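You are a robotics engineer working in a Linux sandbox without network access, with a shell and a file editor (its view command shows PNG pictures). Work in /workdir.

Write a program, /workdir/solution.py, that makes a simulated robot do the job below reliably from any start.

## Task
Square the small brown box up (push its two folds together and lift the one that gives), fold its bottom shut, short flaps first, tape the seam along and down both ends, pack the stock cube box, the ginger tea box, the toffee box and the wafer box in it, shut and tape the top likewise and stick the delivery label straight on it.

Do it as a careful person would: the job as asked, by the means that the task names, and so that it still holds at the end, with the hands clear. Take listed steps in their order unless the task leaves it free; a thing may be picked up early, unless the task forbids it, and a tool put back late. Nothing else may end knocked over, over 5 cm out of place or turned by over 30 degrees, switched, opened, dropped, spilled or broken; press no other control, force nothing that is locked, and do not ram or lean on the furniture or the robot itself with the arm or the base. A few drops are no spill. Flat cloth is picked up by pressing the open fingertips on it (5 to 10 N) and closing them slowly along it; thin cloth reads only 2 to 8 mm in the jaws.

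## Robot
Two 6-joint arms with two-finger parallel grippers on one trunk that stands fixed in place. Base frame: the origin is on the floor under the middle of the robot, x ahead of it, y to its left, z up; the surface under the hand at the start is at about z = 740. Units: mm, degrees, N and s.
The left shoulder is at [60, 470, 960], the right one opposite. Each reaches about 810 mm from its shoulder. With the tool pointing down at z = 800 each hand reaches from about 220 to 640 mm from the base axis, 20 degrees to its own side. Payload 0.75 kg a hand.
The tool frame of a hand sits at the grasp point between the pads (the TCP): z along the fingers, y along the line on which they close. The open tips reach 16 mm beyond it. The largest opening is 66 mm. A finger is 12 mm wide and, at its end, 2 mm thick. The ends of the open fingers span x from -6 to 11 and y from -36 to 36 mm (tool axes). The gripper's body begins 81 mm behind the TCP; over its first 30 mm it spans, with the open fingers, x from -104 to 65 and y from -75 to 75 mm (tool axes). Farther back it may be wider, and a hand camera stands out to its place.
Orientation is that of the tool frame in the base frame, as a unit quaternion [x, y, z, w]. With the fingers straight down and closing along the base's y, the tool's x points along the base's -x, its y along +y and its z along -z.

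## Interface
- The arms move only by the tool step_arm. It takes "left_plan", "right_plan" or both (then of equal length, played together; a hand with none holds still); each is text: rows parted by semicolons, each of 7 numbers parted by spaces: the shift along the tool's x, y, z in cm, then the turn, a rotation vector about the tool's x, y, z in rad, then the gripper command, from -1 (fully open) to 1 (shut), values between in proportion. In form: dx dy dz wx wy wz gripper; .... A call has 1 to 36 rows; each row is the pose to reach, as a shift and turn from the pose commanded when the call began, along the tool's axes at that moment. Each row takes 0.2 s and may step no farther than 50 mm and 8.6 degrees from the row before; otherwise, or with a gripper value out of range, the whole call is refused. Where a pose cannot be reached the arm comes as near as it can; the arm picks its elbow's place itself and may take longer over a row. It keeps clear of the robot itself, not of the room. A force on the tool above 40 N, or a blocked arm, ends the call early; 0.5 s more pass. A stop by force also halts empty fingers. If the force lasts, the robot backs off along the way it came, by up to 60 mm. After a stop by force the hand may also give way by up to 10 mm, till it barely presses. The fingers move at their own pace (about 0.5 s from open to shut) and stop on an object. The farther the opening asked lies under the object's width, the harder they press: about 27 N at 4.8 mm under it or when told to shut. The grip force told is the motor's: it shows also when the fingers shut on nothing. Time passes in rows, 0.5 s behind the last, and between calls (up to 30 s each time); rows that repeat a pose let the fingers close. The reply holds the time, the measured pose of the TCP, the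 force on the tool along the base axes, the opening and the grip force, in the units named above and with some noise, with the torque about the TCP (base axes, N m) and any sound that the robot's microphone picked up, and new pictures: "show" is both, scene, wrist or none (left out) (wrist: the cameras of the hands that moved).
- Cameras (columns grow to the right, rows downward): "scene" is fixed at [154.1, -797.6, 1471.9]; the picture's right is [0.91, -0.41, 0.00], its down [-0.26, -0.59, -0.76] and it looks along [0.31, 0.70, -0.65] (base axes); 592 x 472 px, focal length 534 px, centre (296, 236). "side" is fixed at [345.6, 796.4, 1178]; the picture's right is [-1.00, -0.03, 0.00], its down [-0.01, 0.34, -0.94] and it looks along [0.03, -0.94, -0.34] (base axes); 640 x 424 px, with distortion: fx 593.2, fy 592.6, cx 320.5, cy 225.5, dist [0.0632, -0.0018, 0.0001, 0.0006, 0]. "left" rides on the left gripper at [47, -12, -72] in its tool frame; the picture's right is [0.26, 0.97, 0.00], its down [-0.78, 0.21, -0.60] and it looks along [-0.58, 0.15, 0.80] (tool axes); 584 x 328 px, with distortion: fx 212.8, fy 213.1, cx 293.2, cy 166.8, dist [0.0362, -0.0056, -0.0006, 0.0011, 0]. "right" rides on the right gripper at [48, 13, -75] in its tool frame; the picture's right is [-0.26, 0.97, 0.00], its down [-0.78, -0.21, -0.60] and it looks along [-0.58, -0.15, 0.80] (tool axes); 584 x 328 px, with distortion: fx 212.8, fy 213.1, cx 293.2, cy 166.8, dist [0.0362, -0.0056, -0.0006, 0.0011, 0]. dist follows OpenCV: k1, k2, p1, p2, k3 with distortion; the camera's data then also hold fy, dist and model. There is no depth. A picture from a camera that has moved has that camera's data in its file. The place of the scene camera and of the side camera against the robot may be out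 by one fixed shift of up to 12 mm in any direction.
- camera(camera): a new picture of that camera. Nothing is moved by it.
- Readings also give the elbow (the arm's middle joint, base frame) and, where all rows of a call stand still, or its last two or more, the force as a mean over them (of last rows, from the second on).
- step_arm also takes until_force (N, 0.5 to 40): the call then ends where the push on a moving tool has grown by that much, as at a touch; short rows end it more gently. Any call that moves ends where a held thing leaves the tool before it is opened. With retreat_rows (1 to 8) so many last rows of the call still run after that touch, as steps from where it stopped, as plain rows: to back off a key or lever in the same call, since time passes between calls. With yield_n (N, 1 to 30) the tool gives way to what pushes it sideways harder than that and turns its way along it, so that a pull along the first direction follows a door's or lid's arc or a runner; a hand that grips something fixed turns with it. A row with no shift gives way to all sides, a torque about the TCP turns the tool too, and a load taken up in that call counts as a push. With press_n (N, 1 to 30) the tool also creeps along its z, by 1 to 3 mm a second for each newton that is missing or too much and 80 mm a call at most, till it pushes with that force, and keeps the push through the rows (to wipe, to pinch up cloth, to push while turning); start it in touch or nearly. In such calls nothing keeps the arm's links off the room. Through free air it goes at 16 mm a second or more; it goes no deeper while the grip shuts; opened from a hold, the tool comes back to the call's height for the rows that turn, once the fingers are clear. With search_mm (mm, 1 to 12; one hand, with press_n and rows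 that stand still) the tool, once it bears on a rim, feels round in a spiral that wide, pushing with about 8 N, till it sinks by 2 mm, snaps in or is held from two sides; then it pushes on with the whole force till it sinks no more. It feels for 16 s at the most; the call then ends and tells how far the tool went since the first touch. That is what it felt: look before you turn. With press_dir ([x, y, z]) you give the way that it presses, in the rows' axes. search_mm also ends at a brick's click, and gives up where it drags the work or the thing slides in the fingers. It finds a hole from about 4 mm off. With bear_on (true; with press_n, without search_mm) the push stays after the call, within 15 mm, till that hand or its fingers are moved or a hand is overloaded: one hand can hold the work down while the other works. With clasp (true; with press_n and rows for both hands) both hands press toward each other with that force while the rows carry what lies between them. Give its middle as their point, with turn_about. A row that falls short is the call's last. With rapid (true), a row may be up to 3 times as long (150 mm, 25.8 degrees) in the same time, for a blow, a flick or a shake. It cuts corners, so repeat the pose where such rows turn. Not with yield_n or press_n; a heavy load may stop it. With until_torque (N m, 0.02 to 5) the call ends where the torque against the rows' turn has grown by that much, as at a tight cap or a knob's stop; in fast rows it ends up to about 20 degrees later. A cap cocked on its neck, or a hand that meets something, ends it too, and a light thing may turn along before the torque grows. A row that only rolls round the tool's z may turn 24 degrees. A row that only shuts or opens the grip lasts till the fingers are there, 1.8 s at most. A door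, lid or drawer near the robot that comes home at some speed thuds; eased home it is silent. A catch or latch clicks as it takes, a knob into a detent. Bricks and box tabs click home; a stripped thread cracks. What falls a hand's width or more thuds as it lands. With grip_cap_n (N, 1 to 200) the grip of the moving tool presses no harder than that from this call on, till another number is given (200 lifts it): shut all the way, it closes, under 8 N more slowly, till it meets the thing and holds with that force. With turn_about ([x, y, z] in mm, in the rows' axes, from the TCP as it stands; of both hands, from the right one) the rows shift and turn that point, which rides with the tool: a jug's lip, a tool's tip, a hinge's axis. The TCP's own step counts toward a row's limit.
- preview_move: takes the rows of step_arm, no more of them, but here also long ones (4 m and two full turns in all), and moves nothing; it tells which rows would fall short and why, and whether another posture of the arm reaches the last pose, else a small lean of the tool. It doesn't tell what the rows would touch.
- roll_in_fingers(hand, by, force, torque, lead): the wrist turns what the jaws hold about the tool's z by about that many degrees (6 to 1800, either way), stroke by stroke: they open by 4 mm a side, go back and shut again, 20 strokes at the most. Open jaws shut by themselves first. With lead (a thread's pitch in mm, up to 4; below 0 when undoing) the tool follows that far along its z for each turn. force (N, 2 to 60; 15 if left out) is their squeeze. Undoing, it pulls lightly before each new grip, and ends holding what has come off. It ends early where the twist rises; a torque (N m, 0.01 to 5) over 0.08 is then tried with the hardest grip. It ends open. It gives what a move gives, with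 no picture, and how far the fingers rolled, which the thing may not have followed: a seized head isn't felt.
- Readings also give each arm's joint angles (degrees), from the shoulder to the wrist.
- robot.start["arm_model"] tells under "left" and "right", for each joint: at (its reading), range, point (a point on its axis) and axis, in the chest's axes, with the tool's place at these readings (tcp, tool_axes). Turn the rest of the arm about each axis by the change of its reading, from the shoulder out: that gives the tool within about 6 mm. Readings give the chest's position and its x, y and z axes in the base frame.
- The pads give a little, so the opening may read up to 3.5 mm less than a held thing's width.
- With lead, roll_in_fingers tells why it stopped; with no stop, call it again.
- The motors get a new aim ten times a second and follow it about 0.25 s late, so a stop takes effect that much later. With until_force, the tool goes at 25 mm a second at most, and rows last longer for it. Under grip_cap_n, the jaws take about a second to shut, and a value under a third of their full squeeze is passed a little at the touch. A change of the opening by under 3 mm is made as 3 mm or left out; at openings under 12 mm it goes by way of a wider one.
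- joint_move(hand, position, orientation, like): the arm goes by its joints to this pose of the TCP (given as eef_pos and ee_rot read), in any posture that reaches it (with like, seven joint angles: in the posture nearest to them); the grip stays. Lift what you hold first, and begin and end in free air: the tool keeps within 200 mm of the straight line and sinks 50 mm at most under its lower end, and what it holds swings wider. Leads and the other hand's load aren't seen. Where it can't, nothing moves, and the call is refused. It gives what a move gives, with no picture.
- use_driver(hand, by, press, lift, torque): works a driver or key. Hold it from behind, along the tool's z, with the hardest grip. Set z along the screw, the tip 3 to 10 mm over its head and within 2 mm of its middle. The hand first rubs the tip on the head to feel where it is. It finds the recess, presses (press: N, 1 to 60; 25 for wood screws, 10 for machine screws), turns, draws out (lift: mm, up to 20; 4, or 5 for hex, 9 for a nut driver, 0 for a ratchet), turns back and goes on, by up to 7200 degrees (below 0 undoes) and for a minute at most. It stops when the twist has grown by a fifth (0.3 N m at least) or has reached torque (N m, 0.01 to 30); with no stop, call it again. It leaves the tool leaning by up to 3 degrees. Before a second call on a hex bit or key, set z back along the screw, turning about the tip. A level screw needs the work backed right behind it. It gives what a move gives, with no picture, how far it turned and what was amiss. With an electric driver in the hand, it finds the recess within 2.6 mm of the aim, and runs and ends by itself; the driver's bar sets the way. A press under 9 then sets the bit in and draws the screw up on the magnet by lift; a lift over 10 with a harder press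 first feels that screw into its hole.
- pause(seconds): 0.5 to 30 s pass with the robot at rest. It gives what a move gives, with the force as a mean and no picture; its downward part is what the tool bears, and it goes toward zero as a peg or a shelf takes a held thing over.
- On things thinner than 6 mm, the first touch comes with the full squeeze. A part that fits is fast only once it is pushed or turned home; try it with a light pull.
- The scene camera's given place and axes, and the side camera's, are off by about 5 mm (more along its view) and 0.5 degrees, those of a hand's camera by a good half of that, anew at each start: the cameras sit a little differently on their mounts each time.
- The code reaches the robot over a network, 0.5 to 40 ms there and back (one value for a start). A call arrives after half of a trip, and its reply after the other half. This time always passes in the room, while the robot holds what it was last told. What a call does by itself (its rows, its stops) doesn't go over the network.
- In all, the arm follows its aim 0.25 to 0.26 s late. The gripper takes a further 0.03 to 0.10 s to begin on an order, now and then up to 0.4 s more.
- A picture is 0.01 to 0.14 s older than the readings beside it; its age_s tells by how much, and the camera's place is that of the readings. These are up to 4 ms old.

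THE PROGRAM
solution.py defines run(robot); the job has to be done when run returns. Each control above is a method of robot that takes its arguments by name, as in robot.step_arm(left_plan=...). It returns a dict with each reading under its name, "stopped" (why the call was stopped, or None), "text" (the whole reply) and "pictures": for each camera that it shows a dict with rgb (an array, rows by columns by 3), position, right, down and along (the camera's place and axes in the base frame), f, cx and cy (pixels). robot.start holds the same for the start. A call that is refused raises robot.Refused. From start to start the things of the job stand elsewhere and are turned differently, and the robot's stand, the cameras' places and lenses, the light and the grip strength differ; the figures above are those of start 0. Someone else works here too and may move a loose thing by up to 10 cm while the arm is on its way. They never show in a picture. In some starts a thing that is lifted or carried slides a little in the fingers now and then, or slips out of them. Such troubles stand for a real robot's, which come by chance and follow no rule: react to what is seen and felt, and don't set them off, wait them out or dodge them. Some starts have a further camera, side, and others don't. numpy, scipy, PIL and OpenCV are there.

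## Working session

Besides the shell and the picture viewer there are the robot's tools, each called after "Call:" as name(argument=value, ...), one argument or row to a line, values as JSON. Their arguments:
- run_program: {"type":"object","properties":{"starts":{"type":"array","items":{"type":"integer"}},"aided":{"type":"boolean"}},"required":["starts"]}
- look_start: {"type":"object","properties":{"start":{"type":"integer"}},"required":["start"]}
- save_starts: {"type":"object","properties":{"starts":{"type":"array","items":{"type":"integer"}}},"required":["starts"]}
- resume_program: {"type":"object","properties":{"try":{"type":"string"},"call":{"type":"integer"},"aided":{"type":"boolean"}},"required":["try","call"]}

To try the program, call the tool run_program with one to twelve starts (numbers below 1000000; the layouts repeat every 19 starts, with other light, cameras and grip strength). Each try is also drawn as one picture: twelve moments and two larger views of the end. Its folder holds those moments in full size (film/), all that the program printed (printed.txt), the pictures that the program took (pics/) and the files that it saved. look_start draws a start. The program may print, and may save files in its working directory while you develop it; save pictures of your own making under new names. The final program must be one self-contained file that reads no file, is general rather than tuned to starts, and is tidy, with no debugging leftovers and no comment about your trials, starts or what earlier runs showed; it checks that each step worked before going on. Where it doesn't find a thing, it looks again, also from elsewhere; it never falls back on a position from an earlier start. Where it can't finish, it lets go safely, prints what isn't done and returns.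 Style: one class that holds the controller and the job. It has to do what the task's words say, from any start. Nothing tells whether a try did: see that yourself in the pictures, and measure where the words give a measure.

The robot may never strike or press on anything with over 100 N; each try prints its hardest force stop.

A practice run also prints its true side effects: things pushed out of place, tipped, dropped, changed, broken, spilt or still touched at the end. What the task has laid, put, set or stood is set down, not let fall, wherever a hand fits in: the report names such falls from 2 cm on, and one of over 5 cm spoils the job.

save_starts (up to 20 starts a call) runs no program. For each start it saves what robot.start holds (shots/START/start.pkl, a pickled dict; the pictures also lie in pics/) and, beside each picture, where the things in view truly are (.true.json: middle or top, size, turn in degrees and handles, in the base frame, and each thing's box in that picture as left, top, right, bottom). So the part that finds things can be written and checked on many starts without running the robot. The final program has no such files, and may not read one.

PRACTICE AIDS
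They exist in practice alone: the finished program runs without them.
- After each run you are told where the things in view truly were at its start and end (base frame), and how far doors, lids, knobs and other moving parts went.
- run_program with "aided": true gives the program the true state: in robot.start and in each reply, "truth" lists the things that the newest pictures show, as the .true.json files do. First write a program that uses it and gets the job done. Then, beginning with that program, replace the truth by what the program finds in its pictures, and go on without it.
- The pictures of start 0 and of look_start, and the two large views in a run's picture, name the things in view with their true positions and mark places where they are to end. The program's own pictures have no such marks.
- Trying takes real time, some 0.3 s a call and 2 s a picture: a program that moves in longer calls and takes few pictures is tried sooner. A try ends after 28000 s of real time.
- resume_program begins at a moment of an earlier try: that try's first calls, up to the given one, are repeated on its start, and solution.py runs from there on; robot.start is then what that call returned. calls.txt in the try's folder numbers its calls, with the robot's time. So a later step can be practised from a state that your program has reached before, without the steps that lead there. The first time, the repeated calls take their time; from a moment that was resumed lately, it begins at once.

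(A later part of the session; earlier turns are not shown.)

```bash
cd /workdir && cat src/a_geom.py src/b_box.py src/b_see.py src/b_things.py
```

```text
"""Squares a flat carton, tapes its bottom, packs four small boxes, tapes its top and labels it.

Lengths are in mm, angles in degrees (joint angles in radians), poses are 4 x 4 matrices.
"""
import itertools
import math
import re
from functools import partial

import cv2
import numpy as np
from scipy.ndimage import map_coordinates
from scipy.optimize import minimize
from scipy.spatial.transform import Rotation

EX, EY, UP = np.eye(3)
TABLE, STAND = 740.0, 175.0


# ------------------------------------------------------------------ geometry

def unit(v):
    return np.asarray(v, float) / np.linalg.norm(v, axis=-1, keepdims=True)


def sin(deg):
    return np.sin(np.radians(deg))


def cos(deg):
    return np.cos(np.radians(deg))


def heading(v):
    return math.degrees(math.atan2(v[1], v[0]))


def wrap(deg, period=360):
    return (deg + period / 2) % period - period / 2


def rot(axis, deg):
    return cv2.Rodrigues(unit(axis) * math.radians(deg))[0]


def rotvec(R):
    return Rotation.from_matrix(R).as_rotvec()


def pose(p=(0, 0, 0), R=np.eye(3)):
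    T = np.eye(4)
    T[:3, :3], T[:3, 3] = R, p
    return T


def inv(T):
    return pose(-T[:3, :3].T @ T[:3, 3], T[:3, :3].T)


def apply(T, points):
    return np.asarray(points, float) @ T[:3, :3].T + T[:3, 3]


def axes(z, x=None, y=None):
    """The rotation with this z axis whose x (or y) axis lies nearest to the one given."""
    z = unit(z)
    y = unit(np.cross(z, np.cross(y, z) if x is None else x))
    return np.column_stack([np.cross(y, z), y, z])


def shifted(T, d):
    return pose(T[:3, 3] + d, T[:3, :3])


def back(T, mm):
    return shifted(T, -mm * T[:3, 2])


def about(point, axis, deg):
    return pose(point, rot(axis, deg)) @ pose(-np.asarray(point, float))


def between(A, B, share):
    turn = cv2.Rodrigues(share * rotvec(A[:3, :3].T @ B[:3, :3]))[0]
    return pose(A[:3, 3] + share * (B[:3, 3] - A[:3, 3]), A[:3, :3] @ turn)


def apart(A, B):
    """Distance and angle between two poses."""
    c = (np.sum(A[:3, :3] * B[:3, :3]) - 1) / 2
    return np.linalg.norm(A[:3, 3] - B[:3, 3]), math.degrees(math.acos(max(-1, min(1, c))))


def lean(toward, deg):
    """Straight down, then leant so as to point toward a level direction."""
    return unit(toward) * sin(deg) - UP * cos(deg)


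def tip(point, R, y=0):
    """The tool pose that has the end of its fingers, or of the one that stands at y, at this point."""
    return pose(point, R) @ pose([-2.5, -y, -16])


def lying(x, z=TABLE):
    """The pose for x, y and a heading."""
    return pose([x[0], x[1], z], rot(UP, x[2]))


def block(T, low, high):
    """A solid block, as its middle pose and half sizes."""
    return T @ pose(np.add(low, high) / 2), np.abs(np.subtract(high, low)) / 2


def corners(solid):
    return apply(solid[0], np.array(list(itertools.product((-1, 1), repeat=3))) * solid[1])


def block_distance(points, solid):
    d = np.abs(apply(inv(solid[0]), points)) - solid[1]
    return np.linalg.norm(np.maximum(d, 0), axis=-1) + np.minimum(d.max(-1), 0)


def gap(solid, others):
    """The least distance from a block to some others."""
    grid = np.array(list(itertools.product(np.linspace(-1, 1, 9), np.linspace(-1, 1, 7), (-1, 0, 1))))
    return min((block_distance(apply(solid[0], grid * solid[1]), other).min() for other in others), default=999)


# ------------------------------------------------------------------ the arms

SIDE = {'left': 1, 'right': -1}
OTHER = {'left': 'right', 'right': 'left'}
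JOINT_LOW = np.radians([-172, -100, 6, -172, -102, -175])
JOINT_HIGH = np.radians([172, 67, 172, 172, 122, 175])
JOINT_AXIS = (2, 1, 1, 0, 1, 0)
JOINT_SIGN = {h: np.array([-s, 1, 1, -s, 1, -s]) for h, s in SIDE.items()}
SHOULDER = {h: np.array([60, 470 * s, 960.0]) for h, s in SIDE.items()}
LINKS = np.array([[0, 0, 0], [59.55, 0, 300], [200, 0, 0], [100, 0, 0], [199.74, 0, 0], [0, 0, 0]])
FLANGE = np.array([[0, 0, 1.0], [0, 1, 0], [-1, 0, 0]])
DOWN = axes(-UP, y=EY)
OPEN = 66.0
STRENGTH = 12.7     # N m: with more weight on it, a shoulder cannot lift the arm
FINGER = np.array([(1 + x * half, y, z) for half, thick, z in ((5, 2, 16), (17, 26, -38), (20, 46, -66))
                   for x in (1, -1) for y in (0, thick)], float)
MOUNT = {'left': pose([46.8, -13.8, -75.4], axes([-.577, .154, .802], x=[.259, .966, 0])),
         'right': pose([49.6, 12.9, -75.4], axes([-.577, -.154, .802], x=[-.259, .966, 0]))}


def chain(hand, q):
    """For joint angles (..., 6): a point on and the direction of each axis, and the tool's rotation."""
    q = np.asarray(q) * JOINT_SIGN[hand] - [0, 0, math.pi / 2, 0, 0, 0]
    R = np.broadcast_to(np.eye(3), q.shape[:-1] + (3, 3)).copy()
    p = np.broadcast_to(SHOULDER[hand], q.shape[:-1] + (3,))
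    points, directions = [], []
    for j, axis in enumerate(JOINT_AXIS):
        points.append(p)
        directions.append(R[..., axis] * JOINT_SIGN[hand][j])
        a, b, c, s = (axis + 1) % 3, (axis + 2) % 3, np.cos(q[..., j, None]), np.sin(q[..., j, None])
        R[..., a], R[..., b] = c * R[..., a] + s * R[..., b], c * R[..., b] - s * R[..., a]
        p = p + R @ LINKS[j]
    return np.stack(points, -2), np.stack(directions, -2), R @ FLANGE


def forward(hand, q):
    points, _, R = chain(hand, q)
    return pose(points[5], R)


def inverse(hand, T):
    """Both elbow-up postures that put the tool at T, joint ends disregarded."""
    R = T[:3, :3] @ FLANGE.T
    wrist = T[:3, 3] - LINKS[4, 0] * R[:, 0] - SHOULDER[hand]
    upper, fore, span = np.linalg.norm(LINKS[1]), 300.0, np.linalg.norm(wrist)
    if not 20 < span < upper + fore - 1e-6:
        return []
    crank = math.atan2(LINKS[1, 0], LINKS[1, 2])
    q0 = math.atan2(wrist[1], wrist[0])
    q1 = math.acos(wrist[2] / span) - crank - math.acos((upper ** 2 + span ** 2 - fore ** 2) / (2 * upper * span))
    q2 = math.pi + crank - math.acos((upper ** 2 + fore ** 2 - span ** 2) / (2 * upper * fore))
    M = (rot(UP, math.degrees(q0)) @ rot(EY, math.degrees(q1 + q2) - 90)).T @ R
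    return [JOINT_SIGN[hand] * [q0, q1, q2, math.atan2(s * M[1, 0], -s * M[2, 0]),
                                s * math.acos(max(-1, min(1, M[0, 0]))), math.atan2(s * M[0, 1], s * M[0, 2])]
            for s in (1, -1)]


def burden(hand, q, load):
    """The torques (N m) on the joints from the arm's weight and from a load (its place in the tool frame, and N)."""
    points, directions, R = chain(hand, q)
    elbow, wrist, tcp = (points[..., j, :] for j in (2, 4, 5))
    weights = (2, elbow, 10), (3, wrist, 5), (6, tcp + R @ [-17, 0, -100], 8.4), (6, tcp + R @ load[:3], load[3])
    return sum(weight / 1000 * (np.arange(6) < joints) * np.sum(directions * np.cross(UP, at[..., None, :] - points), -1)
               for joints, at, weight in weights)


def lag(hand, q, way, load):
    """How far the soft joints rest from their aim: sag under weight, and friction against their last way."""
    torque = burden(hand, q, load)
    sag = torque * [0, .15, .09, .45, .3, 0] + [0, .3, 0, 0, 0, 0]
    rub = np.array([.15, .52 + .055 * torque[1], .38, .13, .17, .13])
    return np.radians(sag - way * rub)


def hand_balls(hand, opening):
    """Balls (x, y, z, radius in the tool frame) that cover the fingers, the gripper and its cameras."""
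    finger = [(0, 2, 12, 4), (0, 4, 0, 8), (-7, 7, -15, 9), (7, 7, -15, 9), (-13, 11, -33, 12), (13, 11, -33, 12),
              (-12, 14, -55, 15), (12, 14, -55, 15), (0, 16, -72, 20)]
    balls = [(x, s * (opening / 2 + y), z, r) for x, y, z, r in finger for s in (1, -1)]
    balls += [(x, y, -92, 19) for x in (-12, 12) for y in (-58, -30, 0, 30, 58)]
    balls += [(53, -13 * SIDE[hand], -72, 14), (50, -13 * SIDE[hand], -90, 14), (-85, 0, -120, 30),
              (-45, 0, -115, 22), (0, 0, -125, 33), (0, 0, -160, 30), (0, 0, -200, 35)]
    return np.array(balls, float)


# ------------------------------------------------------------------ the box

FAR, LEFT, NEAR, RIGHT = range(4)
OVER = pose(R=rot(EY, 180))
BOX_HEIGHT = {'inverted': 866.3, 'upright': 792.5}
TOP = 53.5
BENCH, FILLING = np.array([355., -130, -31]), np.array([370., -235, 0])
CREEP = np.array([0, -10, -5])      # how the light, empty box shifts while its short flaps pull it square


def hinge(side, angle=0.0, skew=0.0):
    """An upper flap in the frame of the standing box: x inward, y along its crease, z along the flap."""
    x, y, z = rot(UP, 90 * side) @ ([76.75, 0, 51] if side % 2 else [111.75, 0, 47])
    turn = 180 + 90 * side - (0 if side % 2 else skew)
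    return pose([x + y * sin(skew), y * cos(skew), z], rot(UP, turn) @ rot(EY, angle))


def box_pose(stance, x):
    """The frame of the squared box: in its middle, x along the seam, z through the end that is worked on."""
    if stance == 'tube':
        return lying(x, TABLE + 1.75 + 76.75 * cos(x[3])) @ pose(R=axes(-EX, y=-UP))
    return lying(x, BOX_HEIGHT[stance])


def box_solids(stance, x):
    """Walls and flaps of the squared box. x: its place and heading, its skew, and how far its flaps are folded."""
    B, solids = box_pose(stance, x), []
    for side in range(4):
        half = 110 if side % 2 else 74
        wall = B @ hinge(side, 0, x[3])
        below = (51 if side % 2 else 47) * 2 + (3 if stance == 'upright' else 76)
        solids.append(block(wall, [-1.75, -half - 1, -below], [1.75, half + 1, 0]))
        solids.append(block(wall @ pose(R=rot(EY, x[4 + side])), [-1.75, -half, 0], [1.75, half, 76]))
    return solids


def with_flaps(x, angles):
    return np.r_[x[:4], [angles.get(flap, x[4 + flap]) for flap in range(4)]]


def footprint(x, margin=0):
    return block(lying(x), [-114 - margin, -79 - margin, 0], [114 + margin, 79 + margin, 60])

# ------------------------------------------------------------------ pictures

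# Colours as log(R / G) and log(B / G). Dark and white are greys, told apart by their brightness.
COLOURS = ['table', 'grey', 'card', 'tape', 'yellow', 'green', 'red', 'blue', 'dark', 'white', 'hidden']
SWATCHES = np.array([(0, -.15, .08), (1, 0, -.04), (1, .02, -.12), (2, .18, -.32), (2, .26, -.45), (3, .38, -.8),
                     (3, .38, -.6), (4, .17, -1), (4, .1, -.62), (5, -.45, -.6), (5, -.25, -.32), (6, .9, -.2),
                     (6, .45, -.1), (7, -.38, .38)], np.float32)


def chroma(rgb, blur=.8):
    logs = np.log(cv2.GaussianBlur(rgb, (0, 0), blur) + 12)
    return logs[..., ::2] - logs[..., 1:2]


def colour_cast(rgb):
    """A camera's cast, told by the card in one of its pictures."""
    away = chroma(rgb).reshape(-1, 2) - SWATCHES[3, 1:]
    return .7 * np.median(np.vstack([away[np.linalg.norm(away, axis=1) < .14], np.zeros((300, 2), np.float32)]), 0)


def classify(rgb, cast, dazzled):
    """The colour of each pixel, as its place in COLOURS. To a dazzled camera, card and table are nearly white."""
    hues = chroma(rgb) - cast
    distances = ((hues[:, :, None] - SWATCHES[:, 1:]) ** 2).sum(-1)
    colours = SWATCHES[distances.argmin(-1), 0].astype(np.uint8)
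    light = cv2.GaussianBlur(rgb[..., 1], (0, 0), .8)
    table = np.median(np.append(light[(colours == 0) & (light > 70)], [130] * 500))
    colours[(colours < 2) & (light < .5 * table)] = COLOURS.index('dark')
    colours[(colours < 2) & (np.abs(hues - SWATCHES[1, 1:]).sum(-1) < .18) & (light > min(1.3 * table, 220))] = COLOURS.index('white')
    if dazzled:
        pale = np.isin(colours, [COLOURS.index('grey'), COLOURS.index('white')]) & (light > 205)
        colours[pale] = np.where(hues[pale] @ [1, -1] > .08, COLOURS.index('card'), COLOURS.index('table'))
    return colours


def evidence(view, look):
    """For each pixel 1, 0 or -1: it has a colour named in look before the slash, after it, or another."""
    if look not in view:
        own, doubtful = (np.isin(view['colours'], [COLOURS.index(name) for name in names.split()])
                         for names in (look + ' hidden').split('/'))
        own = cv2.morphologyEx(own.astype(np.uint8), cv2.MORPH_CLOSE, np.ones((11 if look.startswith('white') else 5,) * 2))
        if look != CARD:
            cv2.fillPoly(own, cv2.findContours(own, cv2.RETR_EXTERNAL, cv2.CHAIN_APPROX_SIMPLE)[0], 1)
        view[look] = np.where(own, 1, doubtful - 1).astype(np.float32)
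    return view[look]


def project(view, camera, points):
    seen = (points - camera[:3, 3]) @ camera[:3, :3]
    return seen[:, :2] / np.maximum(seen[:, 2:], 15) * view['focus'] + view['centre']


def rays(view, pixels):
    """Directions of pixels in the camera's frame."""
    return unit(np.concatenate([(pixels - view['centre']) / view['focus'], np.ones_like(pixels[..., :1])], -1))


def outline(view, pixels, groups):
    """The mask that convex shapes cover, and the corners round each. A group lists a shape's rows of pixels."""
    mask = np.zeros(view['colours'].shape, np.uint8)
    hulls = [group[cv2.convexHull(pixels[group].astype(np.float32), returnPoints=False)[:, 0]] for group in groups]
    for hull in hulls:
        cv2.fillConvexPoly(mask, np.rint(pixels[hull] * 8).astype(np.int32), 1, shift=3)
    return mask, hulls


def edges(view, look, pixels, groups, width):
    """Seeks the picture's edges across a model's outline.

    Gives A and b such that A @ pixels.ravel() - b are the distances to them, and the number of places sought.
    """
    mask, hulls = outline(view, pixels, groups)
    first, second = np.concatenate(hulls), np.concatenate([np.roll(hull, -1) for hull in hulls])
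    counts = (np.linalg.norm(pixels[second] - pixels[first], axis=1) / 5).astype(int)
    share = np.concatenate([(np.arange(n) + .75) / (n + .5) for n in counts])[:, None]
    first, second = np.repeat(first, counts), np.repeat(second, counts)
    points = pixels[first] * (1 - share) + pixels[second] * share
    normals = unit(pixels[second] - pixels[first]) @ [[0, -1], [1, 0]]

    def across(image, steps, order=0):
        return map_coordinates(image, (points[:, None] + steps[..., None] * normals[:, None]).T[::-1], order=order).T

    steps = np.arange(-width - 4., width + 5)
    profile = across(evidence(view, look), steps)
    sought = ~across(mask, np.array([2., 4.])).any(1) & (np.abs(profile[:, width + 2:width + 7]).min(1) > 0)
    step = np.lib.stride_tricks.sliding_window_view(profile, 8, 1) @ [1, 1, 1, 1, -1, -1, -1, -1]
    worth = np.where(step >= 6, np.cumsum(profile, 1)[:, 3:-4] - .5 * np.abs(steps[3:-4]), -999)
    found = steps[3:-4][worth.argmax(1)] + .5
    shades = np.stack([across(layer, found[:, None] + np.arange(-4., 5), 1) for layer in view['layers']], -1)
    slope = np.maximum((np.diff(shades, axis=1) * (shades[:, -2:-1] - shades[:, 1:2])).sum(-1), 1e-3) ** 3
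    found += slope @ np.arange(-3.5, 4) / slope.sum(1)
    good = ~across(mask, np.array([2., 4.])).any(1) & (step.max(1, initial=0) >= 6)
    A = np.zeros((len(points), *pixels.shape))
    A[np.arange(len(A)), first], A[np.arange(len(A)), second] = normals * (1 - share), normals * share
    return A[good].reshape(-1, pixels.size), ((points * normals).sum(1) + found)[good], (sought | good).sum()


def grown(mask, pixels):
    return cv2.dilate(mask.astype(np.uint8), cv2.getStructuringElement(cv2.MORPH_ELLIPSE, (2 * pixels + 1,) * 2)) > 0

# ------------------------------------------------------------------ the things
# A thing is known by a vector x that begins with its place on the table and its heading.
# Its model is a dict from looks (see evidence) to convex shapes, each given by its corners.

CARD = 'card tape/yellow green red blue'
GOODS = {'stock cube box': ('yellow', (75, 48, 30)), 'ginger tea box': ('green', (80, 52, 40)),
         'toffee box': ('red', (78, 50, 32)), 'wafer box': ('blue', (80, 54, 38))}
GOODS_LOAD = np.array([0, 0, 0, .8])
FACES = ([0, 1, 2], [0, 2, 1], [1, 2, 0])
FEEDER_HEIGHT = 815.3
AT_HAND = np.array([410, -500, 10, 0.])
ROLL, ROLLER = np.array([36, 10, 0.]), np.array([141, -49, 0.])


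def flat_model(x):
    """The flat carton about its middle: x from its left fold to its right one, y toward its top flaps."""
    sheets = [(-184, 7, -35, 12, 124), (-33, 12.5, 183, 12.5, 128), (-184, 1, 34, 1, 128), (36, 1, 184, 4, 124)]
    shapes = [apply(lying(x), [(u, s * half, z) for u, z in ((left, low), (right, high)) for s in (1, -1)])
              for left, low, right, high, half in sheets]
    return {CARD: shapes + [corners(block(lying(x), [-183, -123, 4], [183, 123, 7]))]}


def flat_solids(x):
    return [block(lying(x), [-185, -128, 0], [185, 128, 13])]


def upright_model(x):
    """The upright box with its floor."""
    return {CARD: [corners(solid) for solid in (*box_solids('upright', x), footprint(x, -4))]}


def goods_solids(name, x):
    """One of the goods; x[3] tells on which face it lies."""
    half = np.array(GOODS[name][1])[FACES[round(x[3])]] / 2
    return [(lying(x, TABLE + half[2]), half)]


def goods_look(name):
    others = [colour for colour, _ in GOODS.values() if colour != GOODS[name][0]]
    return GOODS[name][0] + '/white ' + ' '.join(others)


def gun_pose(x):
    """The frame of the tape gun: x from its handle to its roller, z along its roll's axis. x[3] tells how it rests."""
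    over, tipped, height = ((0, 0, 29), (180, 0, 27), (90, 6, 46), (-90, -21, 49))[round(x[3])]
    return lying(x, TABLE + height) @ pose(R=rot(EX, over) @ rot(UP, tipped))


def gun_arc(radius, z, angles=range(0, 360, 15)):
    return [ROLL + (radius * cos(a), radius * sin(a), z) for a in angles]


def gun_model(G, flipped=False):
    """Roll, core and handle, as far as the plate leaves them in sight."""
    edge, face = (22.2, -24) if flipped else (-99, 25)
    handle = [(x, -18 + s * y, t * z) for x in (-152.5, -23) for y, z in ((11, 11), (7, 16)) for s in (1, -1) for t in (1, -1)]
    roll, core = (np.maximum(arc, [-99, edge, -99]) for arc in (gun_arc(54.3, -24) + gun_arc(54.3, 24), gun_arc(37.5, face)))
    return {'tape red/card white': [apply(G, roll)], 'red/white': [apply(G, core), apply(G, handle)]}


# The edges of roll, core, plate and neck that show to the camera of a hand that holds the gun.
GUN_EDGES = np.vstack([gun_arc(54.3, 24, range(110, 260, 3)), gun_arc(37.9, 24, range(110, 260, 3)),
                       gun_arc(54.3, -24, range(182, 226, 2)), np.linspace([-30, -35.8, -25.6], [8, -35.8, -25.6], 16),
                       np.linspace([-38, 22.2, -25.6], [-24, 22.2, -25.6], 8),
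                       np.linspace([-23.3, -28, -25.6], [-23.3, -8, -25.6], 16)])


def gun_load(grip):
    """Balls that cover the gun, and where its weight acts, in the frame of a tool that holds it."""
    balls = np.array([(35, 11, 0, 58), (95, -25, 0, 36), (135, -42, 0, 32), (-70, -18, 0, 22), (-105, -18, 0, 22),
                      (-138, -18, 0, 22)], float)
    return np.column_stack([apply(inv(grip), balls[:, :3]), balls[:, 3]]), np.r_[inv(grip)[:3, 3], 4.5]


def gun_solids(x):
    G = gun_pose(x)
    roll = [block(G @ pose(ROLL, rot(UP, a)), [-50, -27, -29], [50, 27, 29]) for a in (0, 60, 120)]
    return roll + [block(G, [-154, -30, -29], [-20, -6, 16]), block(G, [80, -62, -29], [154, 10, 27])]


def label_model(x):
    """The label on the box; x[3] tells how far its pinched end is bent up."""
    L, ends = lying(x, BOX_HEIGHT['upright'] + TOP + 1), ((57, 0), (x[3] / 6 - 57, x[3]))
    return {'white grey/': [apply(L, [(u, y, z) for u, z in (end, (-16, 0)) for y in (-38, 38)]) for end in ends]}


def feeder_solids(x):
    """The feeder, and the label on it."""
    L = lying(x, FEEDER_HEIGHT)
    return [block(L, [-33, -60, -75], [85, 60, -1]), block(L, [-57, -38, 0], [57, 38, 0])]


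def feeder_model(x):
    feeder, label = map(corners, feeder_solids(x))
    return {'white/': [label], 'dark/white grey': [feeder]}


def leaflet_solids(x, depth=150):
    return [block(lying(x) @ pose(R=rot(EY, 25)), [0, -212, 0], [depth, 212, 300])]


def thing(solids, look, height, distance, slant, model=None, extras=(), rests=0):
    """How to see a thing: at what height to aim, from how far, how slanted; its further numbers' spread, its ways to rest."""
    return dict(solids=solids, look=look, height=height, distance=distance, slant=slant, spread=[40, 40, 20, *extras], rests=rests,
                model=model or (lambda x: {look: [corners(solid) for solid in solids(x)]}))


THINGS = {
    'flat': thing(flat_solids, CARD, 750, (330, 450), (0, 35), flat_model),
    'tube': thing(partial(box_solids, 'tube'), CARD, 820, (340, 480), (25, 55), extras=[20, 2, 2, 2, 2]),
    'inverted': thing(partial(box_solids, 'inverted'), CARD, 870, (380, 480), (45, 65), extras=[4, 3, 3, 3, 3]),
    'upright': thing(partial(box_solids, 'upright'), CARD, 820, (340, 460), (40, 60), upright_model, [1, 3, 3, 3, 3]),
    'tape gun': thing(gun_solids, 'tape/', 780, (200, 290), (0, 30),
                      lambda x: gun_model(gun_pose(x), round(x[3]) == 1), [.01], 4),
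    'feeder': thing(feeder_solids, 'white/', FEEDER_HEIGHT, (180, 280), (0, 40),
                    lambda x: {'white/': [corners(feeder_solids(x)[1])]}),
    'label': thing(lambda x: [], 'white grey/', 846, (190, 290), (0, 45), label_model, [10]),
    'leaflet': thing(leaflet_solids, 'white/', 800, (400, 500), (20, 60),
                     lambda x: {'white/card tape grey': [corners(leaflet_solids(x, 0)[0])]}),
    **{name: thing(partial(goods_solids, name), goods_look(name), 765, (190, 290), (0, 30), None, [.01], 3)
       for name in GOODS}}
STANCES = ('flat', 'tube', 'inverted', 'upright')
```

```bash
cd /workdir && cat src/b_ways.py
```

```text
# ------------------------------------------------------------------ how the hands do each thing

def descent(T):
    return [shifted(T, 110 * UP), shifted(T, 42 * UP), T]


def goods_grip(half, pitch, roll, side):
    """A grip across one of the goods, in its frame. If it is rolled, the lower fingertip nudges it first."""
    R = rot(EX, roll) @ axes(lean(side * EX, pitch), x=side * EX)
    return tip([-side * np.clip(pitch, -9, 9), 8 * sin(roll), max(half[2] - 18, 33 * abs(sin(roll)) + 2 - half[2])], R)


def goods_picking(solid, *grip):
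    T = solid[0] @ goods_grip(solid[1], *grip)
    above = shifted(back(T, 80), 30 * UP)
    return [above, back(T, 42), T, T, shifted(T, 25 * UP), above]


def gun_grip(slant):
    return tip([slant / 2 - 42.5, -18, -18], axes(lean(EX, slant), y=-EY))


def gun_drawing(x, place, along, slant, turn):
    grip = shifted(gun_grip(slant), -along * EX) @ pose(R=rot(UP, turn))
    return [*descent(gun_pose(x) @ grip), gun_pose(place) @ grip]


def gun_hanging(x, place, along, slant, turn, around):
    """Held lightly by the end of its handle, the gun swings down in the jaws. So it is turned, and laid down nose first."""
    def hand(point, toward, slant, turn):
        return pose(point, rot(UP, toward) @ gun_grip(slant)[:3, :3] @ rot(UP, turn))
    pivot, over = [-40 - along, -18, 0], 180 * round(x[3])
    start = np.r_[apply(gun_pose(x), pivot)[:2], TABLE + 26]
    arc = [apply(gun_pose(place) @ about([154, 0, -29], EY, a), pivot) for a in (80, 70, 58, 45, 30, 15, 0)]
    first, last = (np.r_[p[:2], arc[0][2] + 25] for p in (start, arc[0]))
    return [*descent(hand(start, x[2], slant, turn)), hand(first, x[2], 0, turn),
            hand((first + last) / 2, x[2] + (wrap(place[2] + over - x[2]) + around) / 2, 0, turn),
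            *[hand(p, place[2], a, turn + over) for p, a in zip([last, last, *arc], (0, 30, 30, 30, 30, 20, 10, 0, 0))]]


def gun_picking(x, slant, aside, turn, nearer):
    """The gun is gripped, drawn nearer and round, and rolled up on its sole: lifted as it lies, it would tip."""
    G, grip = gun_pose(x + [-nearer, 0, turn, 0]), gun_grip(slant)
    way = [G @ about([148, -57, -29], rot(UP, -aside) @ EY, a) @ grip for a in (0, 17, 34, 51, 68)]
    lifted = about(way[-1][:3, 3], rot(UP, x[2] + turn - aside) @ EY, 10) @ way[-1]
    return [*descent(gun_pose(x) @ grip), gun_pose(x) @ grip, *way, shifted(lifted, 60 * UP)]


def dragging(point, pull, turn, slant=6):
    """The shut right hand comes down on a point, goes along and rises."""
    return [tip(point + share * pull + z * UP, rot(UP, turn) @ axes(lean(EX, slant), x=EY))
            for share, z in ((0, 41), (0, 0), (1, 0), (1, 41))]


def dragged(x, along, pull):
    """Where that leaves the carton, which trails behind the finger, less so from its left end."""
    turned = x[2] + math.degrees(pull @ lying(x)[:3, 1] * max(along, along / 2) / (along ** 2 + 110 ** 2))
    return np.r_[(apply(lying(x), along * EX) + pull - rot(UP, turned) @ EX * along)[:2], turned]


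def squaring_stop(x, heel, slant, side):
    """The shut left hand at the flat carton's left fold: above, down on the table, following the rising wall, off."""
    F = lying(x) @ pose([-185, 0, 0])
    steps = [(-14, 55, slant), (-11, -2, slant), (-5, 8, slant), (26, 14, 36), (45, 27, 43), (14, 32, 43), (-75, 125, 43)]
    return [F @ tip([u, 0, z], rot(EX, heel) @ axes(lean(EX, a), x=side * EY)) for u, z, a in steps]


def squaring_lift(x, slant, y, side):
    """The open right hand pushes the right fold and lifts it, then both tips bend the tube past square.

    The carton only buckles open if it is pushed right at the crease: one tip lies on it and so sets the height of the other.
    """
    def arc(angle, pivot, radius, height=0.0):
        return pivot + radius * cos(angle), height + (radius - height) * sin(angle)
    steps = [(383, 70), (383, 3.5), (358, 3.5), *[arc(a, 209, 150, 3.5) for a in (6, 12, 20)], arc(30, 207, 150, 3.5),
             arc(45, 211, 150, 3.5), arc(60, 211, 150, 3.5), arc(75, 242, 148), arc(90, 268, 146), arc(90, 270, 142),
             arc(105, 272, 139), arc(120, 274, 140), arc(135, 276, 142),
             *[arc(a, 275, 152) for a in (125, 113, 101, 90)], (300, 160), (320, 215)]
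    F = lying(x) @ pose([-191, 0, 0])
    return [F @ tip([u, y, z], axes(lean(-EX, slant if k < 7 else 6), y=side * EX), 33 * side) for k, (u, z) in enumerate(steps)]


def squared(x):
    """The tube that squaring makes of a flat carton."""
    return np.r_[apply(lying(x), [4, 0, 0])[:2], x[2] + 90, 13, np.zeros(4)]


def standing_up(x, B, along, slant, side):
    """A pinch on the upper one of the tube's bottom flaps, and the way that stands the tube at B by it."""
    L, flap = box_pose('tube', x), hinge(RIGHT, 0, x[3]) @ pose([0, along, 30])
    lifting, hanging = (flap @ pose(R=rot(EY, a)) @ tip([0, 0, 0], axes(lean(-EY, slant), y=side * EX)) for a in (-18, 0))
    way = [(L, 880, 0), (between(L, B, .4), 935, .5), (B, 925, 1), (B, B[2, 3], 1)]
    way = [pose([*T[:2, 3], z], T[:3, :3]) @ between(lifting, hanging, share) for T, z, share in way]
    return [back(L @ lifting, 65), L @ lifting, *way, back(way[-1], 80)]


def folding(B, crease, short, side, slant):
    """The shut hand folds a flap by bearing on its edge with the fingers' flank; a short one far past level.

    The flank slopes so much that it presses the light box down more than it pushes it away.
    """
    steps = [(a, 36, sink, 77) for a, sink in ((-3, -40), (-3, -4), (3, 8), (15, 8), (30, 6), (45, 5), (60, 4))]
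    steps += [(76, 18, 3, 76)] + ([(92, 5, 2, 72), (112, 5, 2, 68), (130, 5, 2, 66)] if short else [(91, -15, 8, 74)])
    poses = []
    for angle, tilt, sink, radius in steps:
        point = rot(EY, angle) @ [0, 0 if short else -55, radius] - rot(EY, max(angle, tilt + 23)) @ [4.5, 0, 22] - sink * UP
        poses.append(B @ crease @ tip(point, rot(EY, tilt) @ axes(lean(EY, slant), y=side * EX)))
    return poses


def folding_level(B, crease, along, turn):
    """The open left hand, nearly level, folds the left flap by its edge and draws back."""
    steps = [(-4, 4, -35), (-4, 4, -4), (0, 5, 8), (15, 11, 9), (30, 16, 7), (45, 19, 6), (60, 23, 5), (76, 27, 4),
             (92, 31, 4), (76, 27, 4), (60, 23, 5), (50, 20, -20), (25, 30, -55)]
    return [B @ crease @ pose(rot(EY, a) @ [0, along, 76] - sink * UP, rot(UP, turn) @ axes(lean(EX, 90 - pitch), x=UP))
            @ pose([13.5, 0, 6]) for a, pitch, sink in steps]


def holding_short(B):
    """The open right hand holds both short flaps down: a tip on the far one, a flank on the near one.

    It comes down heeled over, so that its body passes inside the right flap.
    """
    return [B @ tip([x, -41, z], rot(EX, -heel) @ axes(lean(EX, 25), x=EY), 33)
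            for x, z, heel in ((52, 170, 5), (52, 80, 10), (48, 42, 10), (48, 42, 0))]


def holding_long(B, side, turn):
    """The open left hand closes the left flap and ends with a fingertip on each long flap."""
    R = rot(UP, turn) @ axes(lean(-EY, 48), y=side * EX)
    return [B @ tip(apply(hinge(LEFT), rot(EY, a) @ [-3, 5, radius]) + z * UP, R, 33 * side)
            for a, radius, z in ((36, 56, 45), (36, 56, 2), (60, 56, -2), (75, 56, -5), (90, 56, -22), (90, 53, -38))]


def holding_aside(start, B, turn):
    """The left hand leaves the seam to the gun and holds the box beside it."""
    R = rot(UP, turn) @ axes(lean(-EY, 55), y=np.sign(start[:3, 1] @ B[:3, 0]) * EX)
    return [start, shifted(start, 50 * UP)] + [B @ tip([40 - turn, 59 + turn / 8, TOP + z], R) for z in (25, -38)]


def taping(B, x, z, slope, askew=0, heel=0):
    """The gun's pose with its roller at x, z on the seam and its length sloping by so many degrees."""
    R = rot(EX, -heel) @ axes(-EY, x=EX * cos(slope) - UP * sin(slope)) @ rot(EY, askew)
    return B @ pose([x, 1, z] - R @ ROLLER, R)


def taping_steps(stance, grip):
    """The roller's steps: to the far end, up it, over the edge, along the seam, round, down the near end, cutting, off.

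    The jaws bear little twist, so on each end the gun points at the wall as nearly as table and stand allow.
    """
    askew = max(0, math.degrees(math.asin(grip[0, 2])) - 7)
    first, last = ((5, 0, 0), (7, 0, 0)) if stance == 'inverted' else ((11, 0, 12), (17, 0, 14))
    return dict(come=[(136, 70, 146), (134, 20, 150)], up=[(131, 20, 150), (111, 20, 150), (111, 58, 157)],
                over=[(112, 86, 140), (105, 80, 108)], start=[(104, 77, 100), (104, 51, 94), (56, 51, 94)], along=[(-92, 51, 94)],
                round=[(-108, 58, 94, askew / 2), *[(-128, 66, a, askew) for a in (84, 70, 56)], (-127, 65, 28), (-129, 62, *first)],
                down=[(-129, 53, *first), (-108, 53, *first), (-108, 20, *last)], cut=[(-113, 14, 44), (-112, 5, 56, askew / 3)],
                off=[(-141, 7, 56, askew / 3), (-150, 50, 56, askew / 3)])


def clasping(hand, stance, x, place, along, pitch):
    """An open hand lies against a long wall, its large camera up, and goes with the box from x to another place."""
    B, E, z = box_pose(stance, x), box_pose(stance, place), 36 if stance == 'upright' else -30
    steps = [(B, 35, 25), (B, 10, 0), (B, -2, 0), (pose(E[:3, 3], between(B, E, .3)[:3, :3]), -2, 0), (E, -2, 0), (E, 14, 0),
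             (E, 34, 60)]
    return [F @ tip([along, SIDE[hand] * (78.5 + away), z + up], axes(lean(-SIDE[hand] * EY, 90 - pitch), x=-UP))
            for F, away, up in steps]


def towing(B, flap, far, slant, side):
    """The right hand pinches a standing long flap and draws the box along its seam by it."""
    grip = B @ flap @ tip([0, 0, 45], axes(lean(EY, slant), y=side * EX))
    end = shifted(grip, far * B[:3, 0])
    return [back(grip, 75), grip, end, back(end, 75)]


def turning_over(hand, B, E, turn, roll):
    """One hand's part in turning the box over from B to E: the right holds with spread fingers, the shut left is a pivot."""
    def at(F, angle, away):
        point, inward = [0, SIDE[hand] * (78.5 + away), -22], -SIDE[hand] * EY
        R = axes(lean(inward, 90 - 9 * cos(angle)), x=rot(EY, -turn * roll) @ UP) if hand == 'right' else \
            rot(EY, -turn * angle) @ axes(lean(inward, 82), x=rot(EY, turn * (angle - roll)) @ -UP)
        return F @ pose(R=rot(EY, turn * angle)) @ tip(point, R)
    high = [pose([*between(B, E, .5)[:2, 3], 942], between(B, E, .6 + k / 30)[:3, :3]) for k in range(13)]
    return [at(B, 0, away) for away in (28, 8, -6.5)] + [at(F, 15 * k, -6.5) for k, F in enumerate(high)] \
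        + [at(shifted(E, z * UP), 180, away) for z, away in ((20, -6.5), (0, -6.5), (0, 12), (45, 34))]


def spreading(hand, B, along, start):
    """An open hand hooks over a long flap that leans inward by start at most, and bends it outward."""
    inward = -SIDE[hand] * EY
    return [B @ tip(apply(hinge(2 - SIDE[hand], a), [0, 0, 77]) + along * EX + 14 * lean(inward, 68) + 6 * lean(inward, 158) + z * UP,
                    axes(lean(inward, 50), x=-UP))
            for a, z in ((start, 40), (start, 4), (start - 5, -6), (-20, -6), (-40, -4), (-58, -3), (-35, 5), (-20, 50))]


def raising(hand, B, along, start):
    """An open hand pushes a long flap that leans outward by start nearly upright: farther, it would bar the short ones."""
    R = axes(lean(-SIDE[hand] * EY, 70 - abs(along) / 2), x=-UP)
    return [B @ tip(apply(hinge(2 - SIDE[hand], a), [-away, 0, 55]) + along * EX, R)
            for a, away in ((start - 5, 30), (start, 4), (-8, 4), (9, 4), (-12, 35))]


def packing(B, half, column, row, tilt):
    """The pose of one of the goods as it touches the box's floor, tipped on its inner edge."""
    edge = pose([52.5 * column, row * (68 - 2 * half[1]), -45], rot(EX, row * tilt))
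    return B @ edge @ pose([0, row * half[1], half[2]])


def label_grip(turn, side, slant):
    """The pinch on the label's free end, in the label's frame. Once pinched, that end lies along the fingers: slant 90."""
    return tip([-43, 0, 0], rot(UP, turn) @ axes(lean(EX, slant), y=side * UP))


def peeling(L, grip):
    return [L @ shifted(grip, d) for d in ([-45, 0, 2], [0, 0, 0], [-15, 0, 12], [-50, 0, 30], [-110, 0, 70], [-110, 0, 120])]


def laying(L, grip):
    """The drooping label is drawn backward onto its place; then the open fingers rise and leave it."""
    def at(x, z, pitch):
        return L @ pose([x, 0, z]) @ about([-43, 0, 0], EY, pitch) @ grip
    loose = at(2, 14, 42)
    return [at(16, 95, 30), at(10, 45, 34), at(2, 13, 42), loose, back(loose, 22), shifted(back(loose, 100), 100 * EY)]


def dabbing(L, spots, side):
    return [L @ tip([x, 0, z], axes(lean(-EX, 15), y=side * EY)) for x in spots for z in (28, -6, 28)][:-1]
```

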